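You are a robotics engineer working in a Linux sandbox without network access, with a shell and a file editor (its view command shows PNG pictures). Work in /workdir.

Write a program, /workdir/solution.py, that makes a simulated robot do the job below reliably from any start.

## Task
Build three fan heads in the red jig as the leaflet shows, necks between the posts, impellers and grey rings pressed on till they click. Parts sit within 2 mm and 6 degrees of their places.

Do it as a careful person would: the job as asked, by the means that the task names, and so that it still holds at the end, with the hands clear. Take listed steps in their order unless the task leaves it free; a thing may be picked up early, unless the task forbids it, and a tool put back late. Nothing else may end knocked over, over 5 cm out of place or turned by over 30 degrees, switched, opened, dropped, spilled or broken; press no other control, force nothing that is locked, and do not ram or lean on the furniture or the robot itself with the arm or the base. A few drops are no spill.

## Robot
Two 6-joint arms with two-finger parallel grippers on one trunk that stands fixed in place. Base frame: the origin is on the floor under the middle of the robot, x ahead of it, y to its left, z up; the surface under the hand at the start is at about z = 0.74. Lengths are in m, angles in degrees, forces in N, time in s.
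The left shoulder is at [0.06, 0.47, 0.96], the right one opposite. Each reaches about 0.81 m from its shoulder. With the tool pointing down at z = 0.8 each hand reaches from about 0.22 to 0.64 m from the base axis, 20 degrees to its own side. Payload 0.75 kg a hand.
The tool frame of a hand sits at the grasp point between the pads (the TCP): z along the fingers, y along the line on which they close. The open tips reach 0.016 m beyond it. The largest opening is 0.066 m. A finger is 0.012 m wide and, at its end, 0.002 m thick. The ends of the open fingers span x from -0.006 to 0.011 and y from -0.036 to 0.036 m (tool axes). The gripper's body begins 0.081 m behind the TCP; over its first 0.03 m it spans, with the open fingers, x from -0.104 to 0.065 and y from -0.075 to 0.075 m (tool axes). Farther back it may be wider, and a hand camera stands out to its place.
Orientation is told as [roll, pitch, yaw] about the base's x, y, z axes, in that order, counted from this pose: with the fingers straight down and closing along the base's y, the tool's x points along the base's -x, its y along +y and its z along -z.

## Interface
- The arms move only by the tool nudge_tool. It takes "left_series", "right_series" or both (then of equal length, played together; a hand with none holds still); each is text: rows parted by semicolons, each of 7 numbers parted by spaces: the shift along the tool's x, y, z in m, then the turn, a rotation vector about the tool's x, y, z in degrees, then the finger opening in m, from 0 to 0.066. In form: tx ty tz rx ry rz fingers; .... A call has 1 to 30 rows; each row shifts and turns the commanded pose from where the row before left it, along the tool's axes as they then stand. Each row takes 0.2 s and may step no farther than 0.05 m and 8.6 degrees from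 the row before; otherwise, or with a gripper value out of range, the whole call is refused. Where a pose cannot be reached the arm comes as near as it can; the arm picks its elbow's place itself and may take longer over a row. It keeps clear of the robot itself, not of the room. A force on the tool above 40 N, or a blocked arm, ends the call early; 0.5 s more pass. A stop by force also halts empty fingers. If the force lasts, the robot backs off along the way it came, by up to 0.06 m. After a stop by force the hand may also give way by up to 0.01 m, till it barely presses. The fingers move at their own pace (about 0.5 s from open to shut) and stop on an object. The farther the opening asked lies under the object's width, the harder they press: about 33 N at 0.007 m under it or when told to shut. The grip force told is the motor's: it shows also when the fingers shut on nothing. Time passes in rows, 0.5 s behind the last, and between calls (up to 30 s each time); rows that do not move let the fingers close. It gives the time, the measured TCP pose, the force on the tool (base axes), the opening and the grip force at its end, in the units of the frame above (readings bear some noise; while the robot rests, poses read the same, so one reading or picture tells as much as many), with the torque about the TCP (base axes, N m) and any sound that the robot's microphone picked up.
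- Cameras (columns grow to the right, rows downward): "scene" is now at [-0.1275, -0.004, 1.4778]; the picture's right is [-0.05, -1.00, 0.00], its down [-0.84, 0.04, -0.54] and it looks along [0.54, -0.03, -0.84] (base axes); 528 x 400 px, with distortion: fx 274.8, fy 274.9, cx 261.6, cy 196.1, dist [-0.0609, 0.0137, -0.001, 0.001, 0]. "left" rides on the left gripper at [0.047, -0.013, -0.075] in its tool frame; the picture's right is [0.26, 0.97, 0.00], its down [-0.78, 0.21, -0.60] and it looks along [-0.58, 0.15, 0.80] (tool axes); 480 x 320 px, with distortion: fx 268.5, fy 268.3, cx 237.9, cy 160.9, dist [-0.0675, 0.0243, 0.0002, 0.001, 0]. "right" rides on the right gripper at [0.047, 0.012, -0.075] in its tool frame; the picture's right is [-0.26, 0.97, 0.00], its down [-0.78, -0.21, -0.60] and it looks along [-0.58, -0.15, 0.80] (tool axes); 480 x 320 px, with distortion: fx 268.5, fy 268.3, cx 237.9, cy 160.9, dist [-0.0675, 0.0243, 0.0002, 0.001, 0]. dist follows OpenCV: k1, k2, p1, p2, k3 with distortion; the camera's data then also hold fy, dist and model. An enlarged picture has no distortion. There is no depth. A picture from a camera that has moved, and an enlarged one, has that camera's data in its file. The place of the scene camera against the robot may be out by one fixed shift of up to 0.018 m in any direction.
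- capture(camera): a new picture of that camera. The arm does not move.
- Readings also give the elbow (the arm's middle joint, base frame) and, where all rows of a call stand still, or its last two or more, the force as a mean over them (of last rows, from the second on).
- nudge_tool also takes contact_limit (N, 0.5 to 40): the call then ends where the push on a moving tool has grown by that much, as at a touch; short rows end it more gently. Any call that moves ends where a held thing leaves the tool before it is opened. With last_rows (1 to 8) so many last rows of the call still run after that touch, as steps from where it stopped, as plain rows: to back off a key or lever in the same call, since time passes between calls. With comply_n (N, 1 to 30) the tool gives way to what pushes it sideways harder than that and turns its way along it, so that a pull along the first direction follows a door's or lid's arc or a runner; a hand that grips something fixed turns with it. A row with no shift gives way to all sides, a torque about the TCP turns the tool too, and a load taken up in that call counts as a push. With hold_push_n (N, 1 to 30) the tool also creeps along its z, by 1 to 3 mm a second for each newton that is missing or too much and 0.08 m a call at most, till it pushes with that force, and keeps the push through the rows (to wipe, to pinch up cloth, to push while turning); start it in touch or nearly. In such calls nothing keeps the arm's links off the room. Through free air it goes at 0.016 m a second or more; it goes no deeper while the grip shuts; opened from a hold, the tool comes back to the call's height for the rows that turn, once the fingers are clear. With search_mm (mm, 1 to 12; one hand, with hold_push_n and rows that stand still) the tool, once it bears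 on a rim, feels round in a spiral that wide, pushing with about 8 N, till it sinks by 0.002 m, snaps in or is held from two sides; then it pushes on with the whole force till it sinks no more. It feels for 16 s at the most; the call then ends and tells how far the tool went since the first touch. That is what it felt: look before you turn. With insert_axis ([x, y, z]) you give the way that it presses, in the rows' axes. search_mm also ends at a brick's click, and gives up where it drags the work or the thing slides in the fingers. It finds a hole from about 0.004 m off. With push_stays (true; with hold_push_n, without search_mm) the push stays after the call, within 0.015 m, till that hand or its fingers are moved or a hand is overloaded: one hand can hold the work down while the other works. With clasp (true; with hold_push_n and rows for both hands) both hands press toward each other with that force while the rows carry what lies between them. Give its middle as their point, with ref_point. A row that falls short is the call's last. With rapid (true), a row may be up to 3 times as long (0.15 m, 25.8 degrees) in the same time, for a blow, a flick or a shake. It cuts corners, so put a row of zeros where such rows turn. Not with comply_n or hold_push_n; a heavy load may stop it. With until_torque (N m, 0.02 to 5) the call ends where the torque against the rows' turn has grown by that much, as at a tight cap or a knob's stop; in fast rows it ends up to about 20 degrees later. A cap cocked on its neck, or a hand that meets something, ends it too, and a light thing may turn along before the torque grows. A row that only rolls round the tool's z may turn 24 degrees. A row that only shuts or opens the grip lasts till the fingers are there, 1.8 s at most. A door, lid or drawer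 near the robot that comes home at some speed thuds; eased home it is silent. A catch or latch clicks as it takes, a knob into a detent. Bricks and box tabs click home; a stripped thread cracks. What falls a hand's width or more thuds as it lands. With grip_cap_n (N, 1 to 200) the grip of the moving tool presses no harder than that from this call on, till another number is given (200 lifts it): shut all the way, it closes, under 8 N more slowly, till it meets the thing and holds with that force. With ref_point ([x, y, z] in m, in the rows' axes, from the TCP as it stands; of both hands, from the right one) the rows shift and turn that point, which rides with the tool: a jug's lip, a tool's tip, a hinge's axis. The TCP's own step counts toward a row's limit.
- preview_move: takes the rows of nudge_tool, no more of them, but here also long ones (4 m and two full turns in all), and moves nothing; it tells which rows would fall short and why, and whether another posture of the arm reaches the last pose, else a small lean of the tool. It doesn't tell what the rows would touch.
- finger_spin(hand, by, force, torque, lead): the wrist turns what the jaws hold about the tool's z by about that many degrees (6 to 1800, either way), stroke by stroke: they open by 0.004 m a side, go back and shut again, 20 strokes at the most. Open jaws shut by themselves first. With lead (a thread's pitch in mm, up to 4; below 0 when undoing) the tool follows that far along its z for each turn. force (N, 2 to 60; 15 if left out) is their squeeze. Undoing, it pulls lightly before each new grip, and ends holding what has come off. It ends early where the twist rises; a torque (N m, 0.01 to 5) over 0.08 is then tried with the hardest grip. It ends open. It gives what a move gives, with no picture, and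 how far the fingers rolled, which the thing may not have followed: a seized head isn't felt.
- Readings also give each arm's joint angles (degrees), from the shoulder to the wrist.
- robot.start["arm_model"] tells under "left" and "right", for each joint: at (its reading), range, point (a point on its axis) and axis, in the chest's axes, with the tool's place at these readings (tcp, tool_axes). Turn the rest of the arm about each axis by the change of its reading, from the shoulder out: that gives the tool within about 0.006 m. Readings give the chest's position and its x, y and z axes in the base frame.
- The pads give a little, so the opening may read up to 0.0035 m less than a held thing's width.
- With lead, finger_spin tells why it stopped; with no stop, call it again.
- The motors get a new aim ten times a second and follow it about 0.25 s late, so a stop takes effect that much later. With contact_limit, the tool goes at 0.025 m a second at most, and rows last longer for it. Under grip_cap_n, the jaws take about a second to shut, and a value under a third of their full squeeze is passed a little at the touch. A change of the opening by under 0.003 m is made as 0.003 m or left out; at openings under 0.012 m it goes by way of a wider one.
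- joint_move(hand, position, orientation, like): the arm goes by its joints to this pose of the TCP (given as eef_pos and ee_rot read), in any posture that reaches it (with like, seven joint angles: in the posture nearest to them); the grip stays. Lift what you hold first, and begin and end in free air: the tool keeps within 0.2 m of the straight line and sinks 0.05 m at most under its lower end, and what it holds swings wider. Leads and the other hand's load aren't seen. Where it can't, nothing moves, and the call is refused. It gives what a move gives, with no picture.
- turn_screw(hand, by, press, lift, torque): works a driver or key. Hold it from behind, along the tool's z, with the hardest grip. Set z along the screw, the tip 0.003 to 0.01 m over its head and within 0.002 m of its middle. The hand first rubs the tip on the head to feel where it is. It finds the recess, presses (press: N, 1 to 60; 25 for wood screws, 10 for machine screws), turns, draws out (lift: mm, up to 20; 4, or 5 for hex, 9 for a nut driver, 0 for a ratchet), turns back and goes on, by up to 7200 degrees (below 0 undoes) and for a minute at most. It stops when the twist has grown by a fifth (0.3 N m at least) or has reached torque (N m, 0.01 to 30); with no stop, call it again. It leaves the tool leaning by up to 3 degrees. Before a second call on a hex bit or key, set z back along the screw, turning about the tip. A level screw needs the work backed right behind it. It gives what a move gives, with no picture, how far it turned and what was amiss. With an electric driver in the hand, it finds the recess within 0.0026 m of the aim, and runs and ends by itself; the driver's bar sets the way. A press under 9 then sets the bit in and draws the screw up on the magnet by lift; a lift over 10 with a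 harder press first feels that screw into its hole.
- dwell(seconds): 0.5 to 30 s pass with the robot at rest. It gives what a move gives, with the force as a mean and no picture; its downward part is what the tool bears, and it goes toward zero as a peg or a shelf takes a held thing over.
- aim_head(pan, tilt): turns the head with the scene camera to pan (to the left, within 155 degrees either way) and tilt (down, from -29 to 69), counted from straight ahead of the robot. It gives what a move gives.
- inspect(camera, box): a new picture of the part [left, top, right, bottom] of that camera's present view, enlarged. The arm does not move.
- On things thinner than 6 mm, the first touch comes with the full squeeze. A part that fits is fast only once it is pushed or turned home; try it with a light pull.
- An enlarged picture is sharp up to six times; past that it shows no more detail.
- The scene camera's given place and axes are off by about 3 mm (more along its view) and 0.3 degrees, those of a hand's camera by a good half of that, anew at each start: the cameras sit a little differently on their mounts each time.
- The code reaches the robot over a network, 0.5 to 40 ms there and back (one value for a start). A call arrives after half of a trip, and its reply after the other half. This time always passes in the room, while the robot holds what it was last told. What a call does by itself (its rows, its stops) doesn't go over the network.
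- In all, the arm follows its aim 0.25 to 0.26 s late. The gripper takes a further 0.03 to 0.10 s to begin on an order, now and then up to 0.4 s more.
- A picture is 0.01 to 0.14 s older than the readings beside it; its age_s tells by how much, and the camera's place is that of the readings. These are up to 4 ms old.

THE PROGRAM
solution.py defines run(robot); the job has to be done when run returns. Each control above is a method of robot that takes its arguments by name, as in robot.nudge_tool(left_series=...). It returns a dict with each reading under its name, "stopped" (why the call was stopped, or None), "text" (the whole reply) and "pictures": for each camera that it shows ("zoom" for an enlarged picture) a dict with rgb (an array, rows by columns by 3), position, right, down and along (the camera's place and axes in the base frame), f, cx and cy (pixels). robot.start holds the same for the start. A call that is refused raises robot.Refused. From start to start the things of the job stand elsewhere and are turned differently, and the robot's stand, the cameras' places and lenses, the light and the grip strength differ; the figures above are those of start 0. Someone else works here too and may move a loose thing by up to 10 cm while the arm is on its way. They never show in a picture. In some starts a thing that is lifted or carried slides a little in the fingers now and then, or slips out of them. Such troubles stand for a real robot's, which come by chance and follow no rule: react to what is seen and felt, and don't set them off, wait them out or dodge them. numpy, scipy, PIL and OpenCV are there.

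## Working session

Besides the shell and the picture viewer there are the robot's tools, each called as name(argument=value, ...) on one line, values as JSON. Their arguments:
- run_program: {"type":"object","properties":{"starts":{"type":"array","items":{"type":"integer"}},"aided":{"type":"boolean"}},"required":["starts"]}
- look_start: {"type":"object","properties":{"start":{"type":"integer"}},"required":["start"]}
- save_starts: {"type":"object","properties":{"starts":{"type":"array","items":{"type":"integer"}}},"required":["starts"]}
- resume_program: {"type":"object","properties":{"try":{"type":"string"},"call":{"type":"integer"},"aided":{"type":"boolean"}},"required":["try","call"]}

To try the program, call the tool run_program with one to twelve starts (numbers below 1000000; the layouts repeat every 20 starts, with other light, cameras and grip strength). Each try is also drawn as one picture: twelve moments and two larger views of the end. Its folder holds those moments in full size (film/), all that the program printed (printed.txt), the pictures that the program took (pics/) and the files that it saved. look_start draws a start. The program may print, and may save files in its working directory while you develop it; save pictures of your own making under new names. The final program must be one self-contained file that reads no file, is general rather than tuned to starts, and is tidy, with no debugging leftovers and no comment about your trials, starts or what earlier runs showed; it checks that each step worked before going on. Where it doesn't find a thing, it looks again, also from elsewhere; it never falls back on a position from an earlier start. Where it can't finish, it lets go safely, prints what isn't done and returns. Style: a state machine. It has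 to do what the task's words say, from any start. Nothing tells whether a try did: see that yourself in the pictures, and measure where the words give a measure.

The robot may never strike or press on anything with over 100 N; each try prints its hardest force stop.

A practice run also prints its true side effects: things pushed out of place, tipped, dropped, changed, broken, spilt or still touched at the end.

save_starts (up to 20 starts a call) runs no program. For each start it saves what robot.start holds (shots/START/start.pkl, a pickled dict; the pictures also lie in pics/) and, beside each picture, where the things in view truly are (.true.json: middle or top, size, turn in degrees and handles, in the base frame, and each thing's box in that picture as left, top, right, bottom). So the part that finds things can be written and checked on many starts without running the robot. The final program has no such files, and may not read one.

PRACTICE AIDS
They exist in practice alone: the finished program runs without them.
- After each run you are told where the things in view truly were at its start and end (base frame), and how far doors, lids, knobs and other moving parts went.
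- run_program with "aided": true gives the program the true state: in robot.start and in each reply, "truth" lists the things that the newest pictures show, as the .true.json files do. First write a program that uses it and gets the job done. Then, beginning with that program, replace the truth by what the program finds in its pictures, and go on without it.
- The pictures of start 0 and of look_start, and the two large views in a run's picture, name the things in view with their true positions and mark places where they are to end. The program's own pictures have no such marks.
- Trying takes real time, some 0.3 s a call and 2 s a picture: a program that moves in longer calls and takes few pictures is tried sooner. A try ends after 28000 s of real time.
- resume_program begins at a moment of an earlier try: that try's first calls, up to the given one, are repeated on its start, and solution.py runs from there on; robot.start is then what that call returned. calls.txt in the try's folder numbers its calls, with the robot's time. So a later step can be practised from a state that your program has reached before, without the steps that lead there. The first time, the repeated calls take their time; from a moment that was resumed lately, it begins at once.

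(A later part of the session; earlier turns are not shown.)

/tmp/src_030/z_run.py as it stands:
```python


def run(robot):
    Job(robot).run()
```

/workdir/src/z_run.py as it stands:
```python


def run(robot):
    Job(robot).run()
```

```bash
cd /workdir && ls src dev && wc -l src/*.py && cat dev/final.sh
```

```text
dev:
an10.py
an11.py
an13.py
an14.py
an15.py
an16.py
an17.py
an18.py
an19.py
an20.py
an21.py
an22.py
an23.py
an24.py
an25.py
an26.py
an27.py
an28.py
an29.py
an30.py
an31.py
an32.py
an33.py
an34.py
an35.py
an36.py
an37.py
an38.py
an5.py
an6.py
an7.py
an8.py
an9.py
blade.py
calls.py
cam.py
circ.py
cover.py
crop.py
cu.py
dl.py
e1.py
e2.py
e3.py
e4.py
e5.py
e6.py
e7.py
ed.py
err1.py
err2.py
final.sh
fing.py
fing2.py
fit0.py
fits.py
grip.py
jigba.py
jigfit.py
ld.py
lg.sh
log.py
mk.sh
mont.py
mstat.py
old_job.txt
path.py
plot.py
prof.py
prof2.py
replay.py
slides.py
stat.py
sweep.py
tri.py
tri2.py
x1.py
x2.py
x3.py
x4.py
x5.py
x6.py
x7.py
xlib.py

src:
a_geometry.py
b_shapes.py
c_vision.py
d_arm.py
e_bench.py
f_plan.py
g_job.py
z_run.py
  170 src/a_geometry.py
  127 src/b_shapes.py
  242 src/c_vision.py
  198 src/d_arm.py
  133 src/e_bench.py
   82 src/f_plan.py
  502 src/g_job.py
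    4 src/z_run.py
 1458 total
#!/bin/sh
cd /workdir; cat src/[a-m]_*.py src/z_run.py > solution.py
```

```bash
cd /workdir && cat src/a_geometry.py src/b_shapes.py
```

```text
"""Builds three fan heads in the red jig, in the leaflet's order: rear grille, motor, impeller, barrel,
circuit board carrier, grey ring.

Everything is found by laying edge models on the pictures.  The scene camera finds the jig and the parts,
and each arm then learns its own errors from views of the jig.  The hand's camera measures a part before it
is gripped, in the fingers, on its way into the seat and after it is let go.  A part that no one arm can
bring to its seat is stood on the mat and taken up anew.  A part that is not where it was is looked for.

Lengths are in millimetres, angles in degrees and forces in newtons.
"""
from collections import Counter

import cv2
import numpy as np
from scipy.ndimage import gaussian_filter1d, maximum_filter1d
from scipy.optimize import least_squares
from scipy.spatial import ConvexHull
from scipy.spatial.transform import Rotation

UP = np.array([0.0, 0.0, 1.0])


# ---------------------------------------------------------------- geometry

def rotation(x=0.0, y=0.0, z=0.0):
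    """Matrix of a rotation vector."""
    return cv2.Rodrigues(np.radians([x, y, z]))[0]


def wrapped(angle):
    return (angle + 180.0) % 360.0 - 180.0


def unit(v):
    return v / (np.linalg.norm(v, axis=-1, keepdims=True) + 1e-12)


def apart(a, b):
    """Level distance between two points."""
    return np.linalg.norm(np.subtract(a, b)[..., :2], axis=-1)


class Pose:
    """A place and a turn; `a @ b` chains poses or carries points."""

    def __init__(self, p=(0, 0, 0), R=np.eye(3)):
        self.p, self.R = np.array(p, float), R

    def __matmul__(self, other):
        if isinstance(other, Pose):
            return Pose(self @ other.p, self.R @ other.R)
        return np.asarray(other, float) @ self.R.T + self.p

    def inverse(self):
        return Pose(-self.p @ self.R, self.R.T)

    def moved(self, step):
        """Shifted by step[:3] and turned about its own origin by step[3:], in the outer axes."""
        return Pose(self.p + step[:3], rotation(*step[3:]) @ self.R)

    def swung(self, point, turn):
        """Turned about a point, in the outer axes."""
        return Pose(point + turn @ (self.p - point), turn @ self.R)

    def raised(self, height):
        return Pose(self.p + height * UP, self.R)

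    def step_to(self, other):
        turn = Rotation.from_matrix(other.R @ self.R.T).as_rotvec(degrees=True)
        return np.r_[other.p - self.p, turn]

    @property
    def tilt(self):
        return np.degrees(np.arccos(np.clip(self.R[2, 2], -1, 1)))

    @property
    def yaw(self):
        return np.degrees(np.arctan2(self.R[1, 0] - self.R[0, 1], self.R[0, 0] + self.R[1, 1]))


class Tube:
    """A solid ring about the z axis."""

    def __init__(self, inner, outer, bottom, top):
        self.inner, self.outer, self.bottom, self.top = inner or -99.0, outer, bottom, top

    def distance(self, points):
        r, z = np.hypot(points[..., 0], points[..., 1]), points[..., 2]
        return np.maximum(np.maximum(r - self.outer, self.inner - r), np.maximum(z - self.top, self.bottom - z))

    def blocks(self, eye, points, margin):
        """Which sight lines from the points to the eye pass through the solid, grown by margin."""
        ray = eye - points + 1e-9
        ends = (np.array([[self.bottom - margin], [self.top + margin]]) - points[:, 2]) / ray[:, 2]
        first, last = np.clip(np.sort(ends, axis=0), 0, 1)
        nearest = -(points[:, :2] * ray[:, :2]).sum(1) / (ray[:, :2] ** 2).sum(1)
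        r = [np.hypot(*(points[:, :2] + t[:, None] * ray[:, :2]).T)
             for t in (np.clip(nearest, first, last), first, last)]
        return (last > first) & (r[0] < self.outer + margin) & (np.maximum(r[1], r[2]) > self.inner - margin)


class Hull:
    """The convex solid round some corners."""

    def __init__(self, corners):
        planes = np.unique(ConvexHull(corners).equations.round(6), axis=0)
        self.normals, self.offsets = planes[:, :3], planes[:, 3]

    def distance(self, points):
        return (points @ self.normals.T + self.offsets).max(-1)

    def blocks(self, eye, points, margin):
        outside = points @ self.normals.T + self.offsets - margin
        rate = (eye - points) @ self.normals.T + 1e-9
        crossing = -outside / rate
        first = np.where(rate < 0, crossing, 0).max(1).clip(0)
        return first < np.where(rate > 0, crossing, 1).min(1).clip(None, 1)


def box(xs, ys, zs):
    return Hull([(x, y, z) for x in xs for y in ys for z in zs])


# An edge is a table with a row for each sample point.  CONTRAST is the change of colour on crossing
# it to the left of its direction (zero: any change).  It shows only to an eye toward which FACE
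# points by a cosine of LEAST or more.
POINT, TANGENT, CONTRAST, FACE, LEAST = slice(0, 3), slice(3, 6), slice(6, 9), slice(9, 12), 12
BRIGHT, RED, BLUE, ANY = unit(np.array([[1.0, 1, 1], [1, -1, 0], [-1, 0, 1], [0, 0, 0]]))


def curve(points, contrast, wall=0, least=0.1):
    """An edge through the points.  With wall=1 (-1) the wall on its right (left) must face the eye."""
    points = np.asarray(points, float)
    tangents = unit(np.gradient(points, axis=0))
    face = wall * np.cross(tangents, UP) if wall else np.tile(UP, (len(points), 1))
    return np.c_[points, tangents, np.tile(contrast, (len(points), 1)), face, np.full(len(points), least)]


def circle(r, z, contrast, at=(0, 0), **sight):
    angles = np.linspace(0, 2 * np.pi, int(24 + 2.4 * r), endpoint=False)
    return curve(np.c_[at[0] + r * np.cos(angles), at[1] + r * np.sin(angles), z + 0 * angles], contrast, **sight)


def line(a, b, contrast, spacing=2.5, **sight):
    count = max(3, int(np.linalg.norm(np.subtract(a, b)) / spacing))
    return curve(np.linspace(a, b, count + 2)[1:-1], contrast, **sight)


def carried(edges, pose):
    edges = edges.copy()
    edges[:, POINT] = pose @ edges[:, POINT]
    edges[:, TANGENT] = edges[:, TANGENT] @ pose.R.T
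    edges[:, FACE] = edges[:, FACE] @ pose.R.T
    return edges


class Shape:
    """Solids, which hide things and stand in the way, and the edges by which the shape is seen."""

    def __init__(self, solids, edges):
        self.solids, self.edges = solids, np.vstack(edges)

    def distance(self, pose, points):
        local = pose.inverse() @ points
        return np.min([solid.distance(local) for solid in self.solids], axis=0)

    def hides(self, pose, eye, points, margin):
        back = pose.inverse()
        eye, points = back @ eye, back @ points
        return np.any([solid.blocks(eye, points, margin) for solid in self.solids], axis=0)


# ---------------------------------------------------------------- the things
# The world's origin is the middle seat of the jig, on the plate; x runs away from the posts.
# A part's origin is the middle of its foot.

JIG_HEIGHT = 750.0
MAT, TRAY, POST_HEIGHT = -9.7, -6.2, 36.5
SEATS = [Pose((0, y, 0)) for y in (95, 0, -95)]
ROOM = [box((-900, 900), (-900, -640), (MAT, 900)), box((230, 900), (-220, 220), (MAT, 300))]  # side wall, leaflet


def jig_shape():
    solids, edges = [box((-61.85, 45.15), (-145.1, 145.1), (MAT, 0))], []
    corners = np.array([(45.15, -145.1, 0), (45.15, 145.1, 0), (-61.85, 145.1, 0), (-61.85, -145.1, 0)])
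    for a, b in zip(corners, np.roll(corners, -1, axis=0)):
        edges += [line(a, b, RED, 4, wall=-1, least=0.02), line(a - 8.3 * UP, b - 8.3 * UP, RED, 4, wall=1)]
    edges += [circle(5.0, 1.4, -RED, (x, y)) for x in (34.2, -47.8) for y in (-47.55, 47.55)]
    for seat in SEATS:
        y = seat.p[1]
        edges += [circle(33.5, 3.95, BRIGHT, (0, y), wall=1, least=0.25)[::2],
                  circle(29.15, 3.0, -BRIGHT, (0, y), wall=-1, least=0.25)[::2]]
        solids += [box((-52, -36), (y + side * 9.5, y + side * 15.5), (0, POST_HEIGHT)) for side in (-1, 1)]
    return Shape(solids, edges)


def blade_edges():
    u = np.linspace(0.1, 0.9, 8)
    bow = u * (1 - u)
    lower = 8 + 13 * u, -54.9 + 8.3 * u - 14.4 * bow, 2.5 - 0.3 * u
    rim = 21 - 0.2 * u + 6.5 * bow, -46.6 * (1 - u), 2.3 + 9.3 * u
    upper = 20.8 - 12.8 * u, -19.7 * u - 15.5 * bow, 11.6 - 0.4 * u
    return [curve(np.c_[r * np.cos(np.radians(a + turn)), r * np.sin(np.radians(a + turn)), z], -BRIGHT, least=least)
            for turn in np.arange(7) * 360 / 7 for (r, a, z), least in ((lower, 0.85), (rim, 0.1), (upper, 0.85))]


def finger_edge(side, opening, back, front, outer):
    """A point of a finger's front or rear edge, inside or outside, that far back from its tip."""
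    x = 8.3 + 0.19 * back if front else -1.4 - 0.36 * back
    y = min(2.7 + 0.48 * back, 27.5) if outer else 0.1 * back
    return np.array([x, side * (opening / 2 + y), 16 - back])


def gripper_shape(opening):
    solids, edges = [], []
    for side in (-1, 1):
        corners = [finger_edge(side, opening, back, front, outer)
                   for back in (0, 52, 70) for front in (0, 1) for outer in (0, 1)]
        bulge = [finger_edge(side, opening, back, 1, outer) + (10, 0, 0) for back in (62, 80) for outer in (0, 1)]
        solids += [Hull(corners), Hull(corners[4:] + bulge)]
        for a, b, spacing in (((0, 1, 1), (30, 1, 1), 1.5), ((0, 0, 0), (0, 1, 0), 1), ((45, 0, 0), (0, 0, 0), 2)):
            edges.append(line(finger_edge(side, opening, *a), finger_edge(side, opening, *b),
                              side * BRIGHT, spacing, least=-1))
    return Shape(solids, edges)


def gripper_skin(opening):
    """Points on those faces of the gripper that can meet something."""
    points = [np.linspace(finger_edge(side, opening, back, 0, outer), finger_edge(side, opening, back, 1, outer), 5)
              for side in (-1, 1) for outer in (0, 1) for back in np.arange(0, 8.1, 0.6) ** 2]
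    points += [np.linspace((x, -y, z), (x, y, z), y // 3)
               for x, y, z in ((-104, 22, -94), (-114, 22, -120), (-85, 22, -100), (-25, 75, -73), (-45, 15, -85))]
    return np.vstack(points)


class Kind:
    """One kind of part.

    grip: radius and height at which the fingertips take it.  seated: the height of its foot in the
    finished head.  mouth: the height of its foot where it begins to engage; entry: where it begins to
    pass close by other parts.  period: the angle after which it looks the same, 0 if it is round.
    """

    def __init__(self, name, solids, edges, grip, seated, mouth, entry=0, period=0, clicks=False):
        self.name, self.shape, self.period, self.clicks = name, Shape(solids, edges), period, clicks
        self.grip_radius, self.grip_height = grip
        self.seated, self.mouth, self.entry = seated, mouth, max(mouth, entry)
        self.leeway = np.clip((mouth - seated) / 2, 2.2, 3.2)
        self.radius = max(solid.outer for solid in solids if isinstance(solid, Tube))
        self.height = max(solid.top for solid in solids if isinstance(solid, Tube))
        self.outline = np.vstack([self.shape.edges[::3, POINT], self.shape.edges[::3, POINT] * (1, 1, 0)])
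        self.opening = min(66.0, 2 * self.grip_radius + 10)
        self.upright = [rotation(z=yaw) for yaw in (np.arange(4) * period / 4 if 0 < period < 360 else [0])]
        self.aslant = [pose.R for turn in self.upright for pose in self.tilted(Pose(R=turn), 26)]

    def turned(self, pose, most=180):
        """The pose in all the turns that look different, up to so many degrees either way."""
        most, step = min(most, self.period / 2), 6.5 if self.period < 360 else 2.5
        return [pose @ Pose(R=rotation(z=yaw)) for yaw in np.arange(-most, most, step)]

    def tilted(self, pose, *tilts):
        """The pose tilted about the part's middle, in all directions."""
        return [pose.swung(pose @ (0, 0, self.height / 2), rotation(*rotation(z=way) @ (tilt, 0, 0)))
                for tilt in tilts for way in range(0, 360, 45)]


JIG = jig_shape()
GRILLE = Kind("rear grille", [Tube(23.4, 28, 0, 12), Tube(23.4, 25.1, 12, 17), Tube(9.2, 12, 0, 11.3)],
              [circle(28.05, 11.9, BRIGHT), circle(25.2, 17, BRIGHT), circle(23.45, 17, -BRIGHT),
               circle(12, 11.9, BRIGHT), circle(9.2, 11.3, -BRIGHT)],
              grip=(28, 8.5), seated=0, mouth=4)
MOTOR = Kind("motor", [Tube(0, 9, 0, 19.4), Tube(0, 1.5, 20, 28)],
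             [circle(8.55, 20, ANY), circle(3.6, 21, -BLUE)[::2], circle(1.2, 27.5, ANY)[::2],
              circle(9, 3.5, BRIGHT, wall=1, least=0.2), circle(9, 0.7, -BRIGHT, wall=1, least=0.2)],
             grip=(9, 16.3), seated=3, mouth=12)
IMPELLER = Kind("impeller", [Tube(0, 7.9, 0, 15), Tube(0, 22, 0, 1.7)], [circle(7.9, 15.5, ANY)] + blade_edges(),
                grip=(8, 12.6), seated=24.3, mouth=32, period=360 / 7, clicks=True)
BARREL = Kind("barrel", [Tube(23.35, 28.5, 5.5, 31), Tube(25.55, 28.5, 0, 35.6), box((-50.5, -28), (-9, 9), (10, 26))],
              [circle(28.6, 36, BRIGHT), circle(25.55, 35.6, -BRIGHT), circle(23.35, 30.9, -BRIGHT),
               circle(23.35, 5.5, -BRIGHT)[::2], line((-28, 9, 26), (-44, 9, 26), BRIGHT, 1),
               line((-44, -9, 26), (-28, -9, 26), BRIGHT, 1)],
              grip=(28.5, 27), seated=12, mouth=17, entry=41, period=360)
CARRIER = Kind("circuit board carrier", [Tube(23.15, 25, 0, 7.9), Tube(0, 16.5, 0, 15.2)],
               [circle(25.1, 8.5, BRIGHT), circle(23.3, 8.5, -BRIGHT), circle(16.6, 16.5, BRIGHT),
                circle(15.2, 16.5, -BRIGHT)],
               grip=(16.5, 13), seated=43, mouth=48)
RING = Kind("grey ring", [Tube(21.85, 28.45, 5.2, 11.4), Tube(25.5, 28.45, 0, 11.8)],
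            [circle(28.45, 12, BRIGHT), circle(21.85, 11.4, -BRIGHT), circle(21.85, 5.2, ANY)[::2]],
            grip=(28.4, 7.5), seated=48, mouth=51, clicks=True)
LEAFLET_ORDER = (GRILLE, MOTOR, IMPELLER, BARREL, CARRIER, RING)
SITS_ON = {MOTOR: GRILLE, IMPELLER: MOTOR, BARREL: GRILLE, CARRIER: BARREL, RING: BARREL}

# The motor's details, which show only in an enlarged picture, about the middle of its brass boss.
BOSS_TOP = Pose((0, 0, 21.2))
MOTOR_FACE = Shape([], [circle(8.4, -1.2, ANY), circle(3.6, 0, -BLUE)])
SHAFT = Shape([], [circle(1.5, 0, ANY, wall=1, least=0), circle(1.5, 7, ANY, wall=-1, least=0), circle(0.7, 7.8, ANY)[::2]])
MOTOR_END = Shape([], [MOTOR_FACE.edges, SHAFT.edges])
```

```bash
cd /workdir && cat src/c_vision.py src/d_arm.py
```

```text
# ---------------------------------------------------------------- vision

class Picture:
    """A picture with its lens and the pose of its camera in the world."""

    def __init__(self, data, camera):
        self.rgb = data["rgb"].astype(np.float32)
        self.size = np.array(self.rgb.shape[1::-1])
        self.focal = np.array([data["f"], data.get("fy", data["f"])])
        self.centre = np.array([data["cx"], data["cy"]])
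        self.distortion = data.get("dist", np.zeros(5))
        self.camera = camera

    def project(self, points):
        local = (np.asarray(points, float) - self.camera.p) @ self.camera.R
        x, y = (np.clip(local[..., i] / np.maximum(local[..., 2], 1.0), -1.5, 1.5) for i in (0, 1))
        k1, k2, p1, p2 = self.distortion[:4]
        r2 = x * x + y * y
        gain = 1 + k1 * r2 + k2 * r2 * r2
        return self.centre + self.focal * np.stack([x * gain + 2 * p1 * x * y + p2 * (r2 + 2 * x * x),
                                                    y * gain + 2 * p2 * x * y + p1 * (r2 + 2 * y * y)], -1)

    def contains(self, pixels, border=4):
        return ((pixels > border) & (pixels < self.size - 1 - border)).all(-1)

    def scale(self, point):
        """Pixels to a millimetre at that point."""
        return self.focal[0] / max((point - self.camera.p) @ self.camera.R[:, 2], 1.0)

    def along_view(self, pose, distances):
        """The pose shifted away from the camera by each of the distances."""
        return [Pose(pose.p + distance * unit(pose.p - self.camera.p), pose.R) for distance in distances]

    def trace(self, edges, pose):
        """Pixels of the edge samples, and the directions to their left."""
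        pixels = self.project(pose @ edges[:, POINT])
        along = unit(self.project(pose @ (edges[:, POINT] + 0.01 * edges[:, TANGENT])) - pixels)
        return pixels, along[:, ::-1] * [1, -1]

    def visible(self, shape, pose, others=()):
        """The samples of the shape's edges that nothing known hides from this camera."""
        edges, eye = carried(shape.edges, pose), self.camera.p
        points = edges[:, POINT]
        seen = (unit(eye - points) * edges[:, FACE]).sum(1) > edges[:, LEAST]
        seen &= self.contains(self.project(points))
        for other, where, margin in [(shape, pose, -0.3)] + [(*thing, 1.0) for thing in others]:
            if other.solids and seen.any():
                seen[seen] = ~other.hides(where, eye, points[seen], margin)
        return shape.edges[seen]

    def find_edges(self, pixels, normals, contrast, reach):
        """Offset along each normal to the likeliest edge of the expected contrast, and its strength."""
        steps = np.arange(-reach - 3, reach + 3.1, 0.5)
        lines = pixels[:, None] + steps[:, None] * normals[:, None]
        sideways = normals[:, None, ::-1] * [1, -1]
        colours = np.mean([sample(self.rgb, lines + k * sideways) for k in (-1.3, 0, 1.3)], axis=0)
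        response = answer(2 * gaussian_filter1d(colours, 1.5, axis=1, order=1), contrast[:, None])
        before, here, after = response[:, :-2], response[:, 1:-1], response[:, 2:]
        steps = steps[1:-1]
        merit = here * (here >= before) * (here > after) * (np.abs(steps) <= reach) * np.exp(-(steps / reach) ** 2)
        best = np.arange(len(pixels)), merit.argmax(1)
        bend = np.minimum(before[best] - 2 * here[best] + after[best], -1e-6)
        offsets = steps[best[1]] + np.clip(0.25 * (before[best] - after[best]) / bend, -0.5, 0.5)
        return offsets, here[best] * (merit[best] > 0) * self.contains(pixels, 2)

    def slopes(self, stride):
        """How the colours change across and down the picture, blurred to suit steps of that many pixels."""
        blurred = cv2.GaussianBlur(self.rgb, (0, 0), 0.6 + 0.5 * stride)
        slopes = np.stack([cv2.Sobel(blurred, -1, 1, 0), cv2.Sobel(blurred, -1, 0, 1)], -1) * stride / 8
        slopes[[0, -1]] = slopes[:, [0, -1]] = 0
        return slopes

    def score(self, slopes, pixels, normals, contrast):
        """For each row of pixels, how well they lie on edges with these normals and contrasts."""
        u, v = np.clip(np.rint(pixels).astype(int), 0, self.size - 1).transpose(2, 0, 1)
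        response = answer(np.einsum("snck,nk->snc", slopes[v, u], normals), contrast)
        return (response / (np.abs(response) + 10)).sum(1) / max(12, len(normals))

    def search(self, edges, poses, radius):
        """The best of the poses, with the shift in the picture, up to radius, that lays its edges on the picture's."""
        stride = max(1.0, radius / 20)
        slopes = self.slopes(stride)
        shifts = np.mgrid[-radius:radius + 0.1:stride, -radius:radius + 0.1:stride].reshape(2, -1).T
        edges = edges[::max(1, len(edges) // 150)]
        results = []
        for pose in poses:
            pixels, normals = self.trace(edges, pose)
            scores = self.score(slopes, pixels + shifts[:, None], normals, edges[:, CONTRAST])
            results.append((scores.max(), pose, shifts[scores.argmax()]))
        return max(results, key=lambda result: result[0])[1:]

    def plain(self, places):
        """Which places have no edge near them."""
        edgy = np.linalg.norm(self.slopes(2.0), axis=(2, 3)) > 12
        near = cv2.distanceTransform(np.uint8(~edgy), cv2.DIST_L2, 3)
        return sample(near, self.project(places)[:, None])[:, 0] > 28 * self.scale(places.mean(0))

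    def scan(self, shape, turns, places, spacing):
        """The best few poses, that far apart, for a shape among all the turns and places."""
        if not len(places):
            return []
        slopes, scores, counts = self.slopes(1.5), [], []
        for turn in turns:
            pose = Pose(places.mean(0), turn)
            edges = self.visible(shape, pose)
            counts.append([len(edges)])
            edges = edges[::max(1, len(edges) // 60)]
            points, normals = edges[:, POINT] @ pose.R.T, self.trace(edges, pose)[1]
            scores.append(np.concatenate([self.score(slopes, self.project(some[:, None] + points), normals, edges[:, CONTRAST])
                                          for some in np.array_split(places, 1 + len(places) // 500)]))
        scores = np.multiply(scores, counts) / max(1, np.max(counts))
        poses, turns, scores = [], np.array(turns)[np.argmax(scores, 0)], np.max(scores, 0)
        while len(poses) < 6 and scores.max() > 0.15:
            best = scores.argmax()
            poses.append(Pose(places[best], turns[best]))
            scores[apart(places, places[best]) < spacing] = 0
        return poses


def grid(xs, ys, z, step):
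    x, y = np.mgrid[xs[0]:xs[1]:step, ys[0]:ys[1]:step].reshape(2, -1)
    return np.c_[x, y, np.full(len(x), z)]


def given_camera(data):
    """The pose that the robot tells for a picture's camera, in its base frame."""
    return Pose(1000 * np.array(data["position"]),
                Rotation.from_matrix(np.c_[data["right"], data["down"], data["along"]]).as_matrix())


def enlarge(robot, name, picture, points):
    """A new, enlarged picture of that part of a camera's picture which holds the points."""
    pixels, size = picture.project(points), picture.size
    half = size / 2 * np.clip((np.ptp(pixels, axis=0) / size).max(), 1 / 6, 1)
    middle = np.clip((pixels.min(0) + pixels.max(0)) / 2, half, size - half)
    frame = [int(v) for v in np.r_[middle - half, middle + half]]
    return Picture(robot.inspect(camera=name, box=frame)["pictures"]["zoom"], picture.camera)


def sample(image, pixels):
    return cv2.remap(image, pixels.astype(np.float32), None, cv2.INTER_LINEAR, borderMode=cv2.BORDER_REPLICATE)


def answer(slopes, contrast):
    """How strongly slopes of colour show the expected contrast."""
    return np.where(contrast.any(-1), (slopes * contrast).sum(-1), np.linalg.norm(slopes, axis=-1))


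class Fit:
    """The pose that lays a shape's edges on those in a picture.

    doubt: how far the guess may be out (three shifts, three turns about the world's axes).
    radius: how far to search round the guess, and round each of the other starts.
    slack: how far an edge may still lie from its place after that search.
    match: the share of the edge samples in view that lie on an edge of the picture.
    proof: the same, but less so if fewer samples are in view than from straight above.
    """

    def __init__(self, picture, shape, guess, doubt, others=(), radius=0.0, starts=(), slack=1.3):
        self.picture, self.shape, self.guess, self.doubt = picture, shape, guess, np.array(doubt, float)
        self.pose, self.match, self.count = guess, 0.0, 0
        edges = picture.visible(shape, guess, others)
        if len(edges) < 12:
            return
        scale = picture.scale(guess.p)
        if radius:
            self.pose, shift = picture.search(edges, [guess, *starts], radius * scale)
            pixels, normals = picture.trace(edges, self.pose)
            self.adjust(edges, pixels + shift, normals, np.ones(len(edges)), 20.0)
        for reach in np.geomspace(max(2.5, slack * scale), max(1.5, 0.5 * scale), 3 if slack < 2 else 7):
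            edges = picture.visible(shape, self.pose, others)
            if len(edges) < 12:
                return
            pixels, normals = picture.trace(edges, self.pose)
            offsets, strength = picture.find_edges(pixels, normals, edges[:, CONTRAST], reach)
            misses = self.adjust(edges, pixels + offsets[:, None] * normals, normals,
                                 np.clip(strength / 3 - 0.3, 0, 1.5), reach / 4)
        self.edges, self.count = edges, len(edges)
        self.agrees = (np.abs(misses) < max(0.7, 0.2 * scale)) & (strength > 2)
        self.match = self.agrees.mean()

    @property
    def proof(self):
        from_above = (self.shape.edges[:, FACE] @ UP > self.shape.edges[:, LEAST]).sum()
        return self.match * min(1.0, self.count / from_above)

    def adjust(self, edges, targets, normals, weights, spread):
        """Robust Gauss-Newton steps toward the found edges; returns the misses in pixels."""
        def misses(pose):
            return ((self.picture.project(pose @ edges[:, POINT]) - targets) * normals).sum(1)

        for _ in range(4):
            miss = misses(self.pose)
            slopes = np.transpose([misses(self.pose.moved(step)) - miss for step in 1e-3 * np.eye(6)]) / 1e-3
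            weighted = slopes.T * weights / (1 + (miss / spread) ** 2)
            self.firmness = weighted @ slopes
            pull = weighted @ miss + self.guess.step_to(self.pose) / self.doubt ** 2
            self.pose = self.pose.moved(-np.linalg.solve(self.firmness + np.diag(self.doubt ** -2.0), pull))
        return misses(self.pose)


def fit_anyhow(picture, kind, guess, doubt, others, enough, radius=0.0, turn=0.0):
    """Fits a part round the guess, then round other places and tilts till the match is good enough."""
    best = Fit(picture, kind.shape, guess, doubt, others, radius, kind.turned(guess, turn))
    if best.match < max(enough, 0.5):
        fit = Fit(picture, kind.shape, best.pose, [3, 3, 2, 4, 4, 8], others, 3, kind.turned(best.pose, 13))
        best = fit if fit.match > best.match + 0.08 else best
    for reach, tilts in ((4, [8]), (12, [15, 28])):
        if best.match < enough:
            starts = kind.turned(guess, max(turn, 26)) + kind.tilted(best.pose, *tilts)
            fit = Fit(picture, kind.shape, guess, [5, 5, 4, 10, 10, 10], others, max(reach, radius), starts, 2.5)
            best = fit if fit.match > best.match + 0.16 else best
    return best


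def fit_motor(picture, guess, others):
    """Fits a motor to an enlarged picture.  Its tilt shows only in where the shaft points."""
    pose = max((Fit(picture, MOTOR_FACE, start, [3, 3, 1, 0.1, 0.1, 0.1], others, 6, slack=0.6)
                for start in picture.along_view(guess @ BOSS_TOP, (0, 4, -4))), key=lambda fit: fit.match).pose
    turns = [pose.R @ rotation(*turn) for turn in grid((-30, 31), (-30, 31), 0, 2.5)]
    fit = max((Fit(picture, MOTOR_END, start, [1, 1, 2, 2, 2, 0.1], others, slack=0.4)
               for start in [pose] + picture.scan(SHAFT, turns, pose.p[None], 1)), key=lambda fit: fit.match)
    fit.pose = fit.pose @ BOSS_TOP.inverse()
    return fit


def triangulate(views, kind, guess):
    """The pose of a part that agrees best with pictures from several sides, and the proof for it.

    views: pairs of a picture and the things that may hide the part in it.
    """
    pose = guess
    for radius, doubt in ((6, [3, 3, 5, 4, 4, 5]), (1, [1, 1, 2, 2, 2, 2]), (1, [1, 1, 0.5, 0.5, 0.5, 1])):
        fits = [Fit(picture, kind.shape, pose, doubt, others, radius) for picture, others in views]
        good = [fit for fit in fits if fit.match > 0.4]
        if not good:
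            return guess, 0.0
        firmness = sum(fit.firmness for fit in good) + np.diag(np.array(doubt, float) ** -2)
        pose = pose.moved(np.linalg.solve(firmness, sum(fit.firmness @ pose.step_to(fit.pose) for fit in good)))
    return pose, np.median([fit.proof for fit in fits])


# ---------------------------------------------------------------- the arms

FINGERS_DOWN = np.diag([-1.0, 1.0, -1.0])
GRIPPER_CORNERS = [(x, side * y, z) for side in (-1, 1) for x, y, z in (
    (-114, 22, -120), (-104, 22, -94), (-25, 75, -73), (60, 25, -70), (0, 36, 16), (50, 40, -200), (-50, 40, -200))]
STAND_FRONT, STAND_TOP = 215.0, 900.0  # the gripper keeps ahead of or above the robot's stand
JOINT_ENDS = np.array([175, 69.8, 178, 175, 126, 175])  # of the commands; the shoulder sags a little beyond
STIFFNESS = np.array([1.35, 4.5, 4.0, 1.06, 1.45, 0.6])  # N m to a degree


class Stopped(Exception):
    """The robot ended a move early."""


def leaning(heading, tilt):
    """Tool axes with the fingers pointing down and toward the heading, the camera on top."""
    return rotation(z=heading) @ rotation(y=-tilt) @ FINGERS_DOWN @ rotation(z=180)


class Arm:
    """One arm: where its tool truly is, and how to get it elsewhere on soft, sticky joints."""

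    def __init__(self, robot, name):
        self.robot, self.name = robot, name
        self.side = 1 if name == "left" else -1
        self.shoulder = np.array([60.0, 470.0 * self.side, 960.0])
        place = np.array([47.0, -12.45 * self.side, -75.0])
        along = unit(np.array([0, 0, -9.6]) - place)
        right = unit(np.cross(along, UP))
        self.mount = Pose(place, np.c_[right, np.cross(along, right), along])
        self.base, self.offsets, self.drift = Pose(), np.zeros(6), Pose()
        self.home = self.backward(Pose((300, 470 * self.side, 1000), leaning(30 * self.side, 10)))
        self.trim, self.clicks, self.yaw_slack = np.zeros(6), 0, 2.0
        self.read(dict(robot.start, stopped=None, text=""))
        self.command, self.opening, self.in_step = self.joints.copy(), 66.0, False

    # -- kinematics

    def forward(self, q):
        upper = rotation(z=q[0]) @ rotation(y=q[1])
        fore = upper @ rotation(y=q[2])
        R = fore @ rotation(z=q[3]) @ rotation(y=q[4]) @ rotation(z=q[5])
        return Pose(self.shoulder + upper @ (60, 0, 300) + fore @ (0, 0, 300) + R @ (0, 0, 199.8), R)

    def backward(self, pose):
        wrist = pose @ (0, 0, -199.8) - self.shoulder
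        upper, crook = np.hypot(60, 300), np.arctan2(60, 300)
        bend = np.arccos(np.clip((wrist @ wrist - upper ** 2 - 300 ** 2) / (2 * upper * 300), -1, 1))
        lift = np.arctan2(np.hypot(*wrist[:2]), wrist[2]) - np.arctan2(300 * np.sin(bend), upper + 300 * np.cos(bend))
        q = np.degrees([np.arctan2(wrist[1], wrist[0]), lift - crook, bend + crook])
        M = (rotation(z=q[0]) @ rotation(y=q[1] + q[2])).T @ pose.R
        return np.r_[q, np.degrees([np.arctan2(M[1, 2], M[0, 2]), np.arccos(np.clip(M[2, 2], -1, 1)),
                                    np.arctan2(M[2, 1], -M[2, 0])])]

    def tool_at(self, q):
        return self.drift @ self.base @ self.forward(q + self.offsets)

    def joints_for(self, tool):
        return self.backward((self.drift @ self.base).inverse() @ tool) - self.offsets

    @property
    def tool(self):
        return self.tool_at(self.joints)

    def jacobian(self, frame):
        """How a frame that rides on the tool shifts and turns with each joint."""
        here = self.tool @ frame
        return np.transpose([here.step_to(self.tool_at(self.joints + step) @ frame) for step in 0.01 * np.eye(6)]) / 0.01

    def reaches(self, tool):
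        """Whether the arm can take that pose, clear of its stand and of the room."""
        q = self.joints_for(tool)
        if not (q[1] < JOINT_ENDS[1] + 1.5 and 28 < q[2] < 155 and 10 < q[4] < 120 and abs(q[5]) < 170):
            return False
        corners = tool @ GRIPPER_CORNERS
        x, _, z = (self.base.inverse() @ corners).T
        return ((x > STAND_FRONT) | (z > STAND_TOP)).all() and all(solid.distance(corners).min() > 22 for solid in ROOM)

    def bearing(self, point):
        """The heading from the shoulder to a point."""
        x, y, _ = point - self.base @ self.shoulder
        return np.degrees(np.arctan2(y, x))

    def calibrate(self, sightings):
        """Fits the base's place and the joints' zeros to pairs of joint readings and true camera poses."""
        base = self.base

        def misses(x):
            self.base, self.offsets = base.moved(x[:6]), x[6:]
            return np.concatenate([x / [20, 20, 2, 0.1, 0.1, 0.5, 1, 1, 1, 1.5, 1.5, 1.5]] + [
                camera.step_to(self.tool_at(q) @ self.mount) / [0.4, 0.4, 0.4, 0.12, 0.12, 0.12] for q, camera in sightings])

        self.drift = Pose()
        misses(least_squares(misses, np.r_[np.zeros(6), self.offsets], loss="soft_l1", f_scale=2).x)

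    # -- talking to the robot

    def picture(self):
        return Picture(self.robot.capture(camera=self.name)["pictures"][self.name], self.tool @ self.mount)

    def read(self, reply):
        R = Rotation.from_euler("xyz", reply[self.name + "_ee_rot"], degrees=True).as_matrix() @ FINGERS_DOWN
        self.joints = self.backward(Pose(1000 * np.array(reply[self.name + "_eef_pos"]), R))
        self.width = 1000 * reply[self.name + "_width"]
        self.force = np.array(reply.get(self.name + "_mean force", reply[self.name + "_wrist_force"]))
        self.clicks += str(reply.get("heard")).count("snap")
        if reply["stopped"] or "out of reach" in reply["text"]:
            self.command, self.trim, self.in_step = self.joints.copy(), np.zeros(6), False
            raise Stopped(reply["stopped"] or "a pose was out of reach")

    def jump(self, q):
        """Commands the joints outright, which also puts our record of the command in step with the robot's."""
        pose = self.forward(q)
        angles = Rotation.from_matrix(pose.R @ FINGERS_DOWN).as_euler("xyz", degrees=True)
        like = [-self.side * q[0], q[1], 0.0, q[2], -self.side * q[3], q[4], -self.side * q[5]]
        self.read(self.robot.joint_move(hand=self.name, position=(pose.p / 1000).tolist(),
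                                        orientation=angles.tolist(), like=[float(angle) for angle in like]))
        self.command, self.in_step = q.copy(), True

    def rows(self, commands):
        """The steps between successive joint commands, each in the tool's axes."""
        poses = [self.forward(q) for q in commands]
        return np.array([Pose().step_to(before.inverse() @ after) for before, after in zip(poses, poses[1:])])

    def drive(self, *path, opening=None, rest=0):
        """Commands the joints along straight legs, then rests for some rows."""
        self.opening = self.opening if opening is None else opening
        commands = [self.command]
        for goal in path:
            goal = np.minimum(goal, JOINT_ENDS)
            steps = self.rows(np.linspace(commands[-1], goal, 9))
            count = 8 * np.linalg.norm(steps.reshape(-1, 2, 3), axis=2) / (45, 8)
            commands += list(np.linspace(commands[-1], goal, int(count.max()) + 2)[1:])
        commands += commands[-1:] * rest
        rows = self.rows(commands)
        for first in range(0, len(rows), 30):
            series = "; ".join(" ".join("%.7f" % v for v in (*row[:3] / 1000, *row[3:], self.opening / 1000))
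                               for row in rows[first:first + 30])
            self.read(self.robot.nudge_tool(**{self.name + "_series": series}))
            self.command = commands[min(first + 30, len(rows))]

    # -- moving in spite of sag and friction

    def lag(self, q, change):
        """How far the joints come to rest from their command, having moved by that change."""
        load = np.linalg.norm((self.forward(q).p - self.shoulder)[:2]) / 620
        sag = np.array([0, 1.3 * load, 0.6, 0, 0.1, 0])
        play = np.array([0.25, 0.8 * load, 0.38, 0.12, 0.15, 0.3])
        return sag - play * np.clip(change / [0.08, 0.1, 0.15, 0.15, 0.15, 0.2], -1, 1)

    def follow(self, path, **options):
        """Moves the joints through the readings."""
        self.drive(*[q - self.lag(q, q - before) + self.trim for before, q in zip([self.joints, *path], path)], **options)

    def go(self, *tools, **options):
        """Moves the tool through poses close by."""
        self.follow([self.joints_for(tool) for tool in tools], **options)

    def route(self, goal, rise, stride):
        """Readings along the straight way to a goal, in an arch that lifts each pose by at least rise(pose)."""
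        start, end = (tool.raised(rise(tool)) for tool in (self.tool, goal))
        first, last = self.joints_for(start), self.joints_for(end)
        count = int(max(np.abs(last - first).max() / 7.5, np.linalg.norm(end.p - start.p) / stride)) + 2
        path, places = np.linspace(first, last, count), np.linspace(start.p, end.p, count)
        heights = maximum_filter1d([p[2] + rise(Pose(p, self.tool_at(q).R)) for q, p in zip(path, places)], 3)
        places[:, 2] = np.minimum(np.maximum.accumulate(heights), np.maximum.accumulate(heights[::-1])[::-1])
        for q, place in zip(path, places):
            q[:3] = least_squares(lambda big: self.tool_at(np.r_[big, q[3:]]).p - place, q[:3], max_nfev=8).x
        return [first, *path, last, self.joints_for(goal)]

    def error(self, frame, goal):
        return (self.tool @ frame).step_to(goal)

    def step(self, frame, goal, push=0.0, **options):
        """One short move of a frame that rides on the tool, sparing the joints that would stick; push bears down."""
        slopes, weights = self.jacobian(frame), 1 / np.array([0.3, 0.3, 1, 0.5, 0.5, self.yaw_slack])
        matrix = np.vstack([slopes * weights[:, None], np.diag([1, 1, 1, 1, 1, 0.3])])
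        wanted = np.r_[self.error(frame, goal) * weights, np.zeros(6)]
        change = np.linalg.lstsq(matrix, wanted, rcond=None)[0]
        if -0.7 < change[1] < 0:
            matrix[7, 1] = 1e3
            change = np.linalg.lstsq(matrix, wanted, rcond=None)[0]
        q = self.joints + change
        bend = -push * np.degrees(slopes[2] / 1000) / STIFFNESS
        self.drive(q - self.lag(q, change + bend) + self.trim + bend, **options)
        return q - self.joints

    def steer(self, frame, goal, level, height, tries=6):
        """Steps through free air till the frame is within those distances of the goal."""
        for attempt in range(tries + 1):
            error = self.error(frame, goal)
            if np.hypot(*error[:2]) < level and abs(error[2]) < height and abs(error[5]) < 3.5 * self.yaw_slack:
                return True
            if attempt < tries:
                self.trim = np.clip(self.trim + 0.3 * self.step(frame, goal).clip(-0.3, 0.3), -0.8, 0.8)
        return False
```

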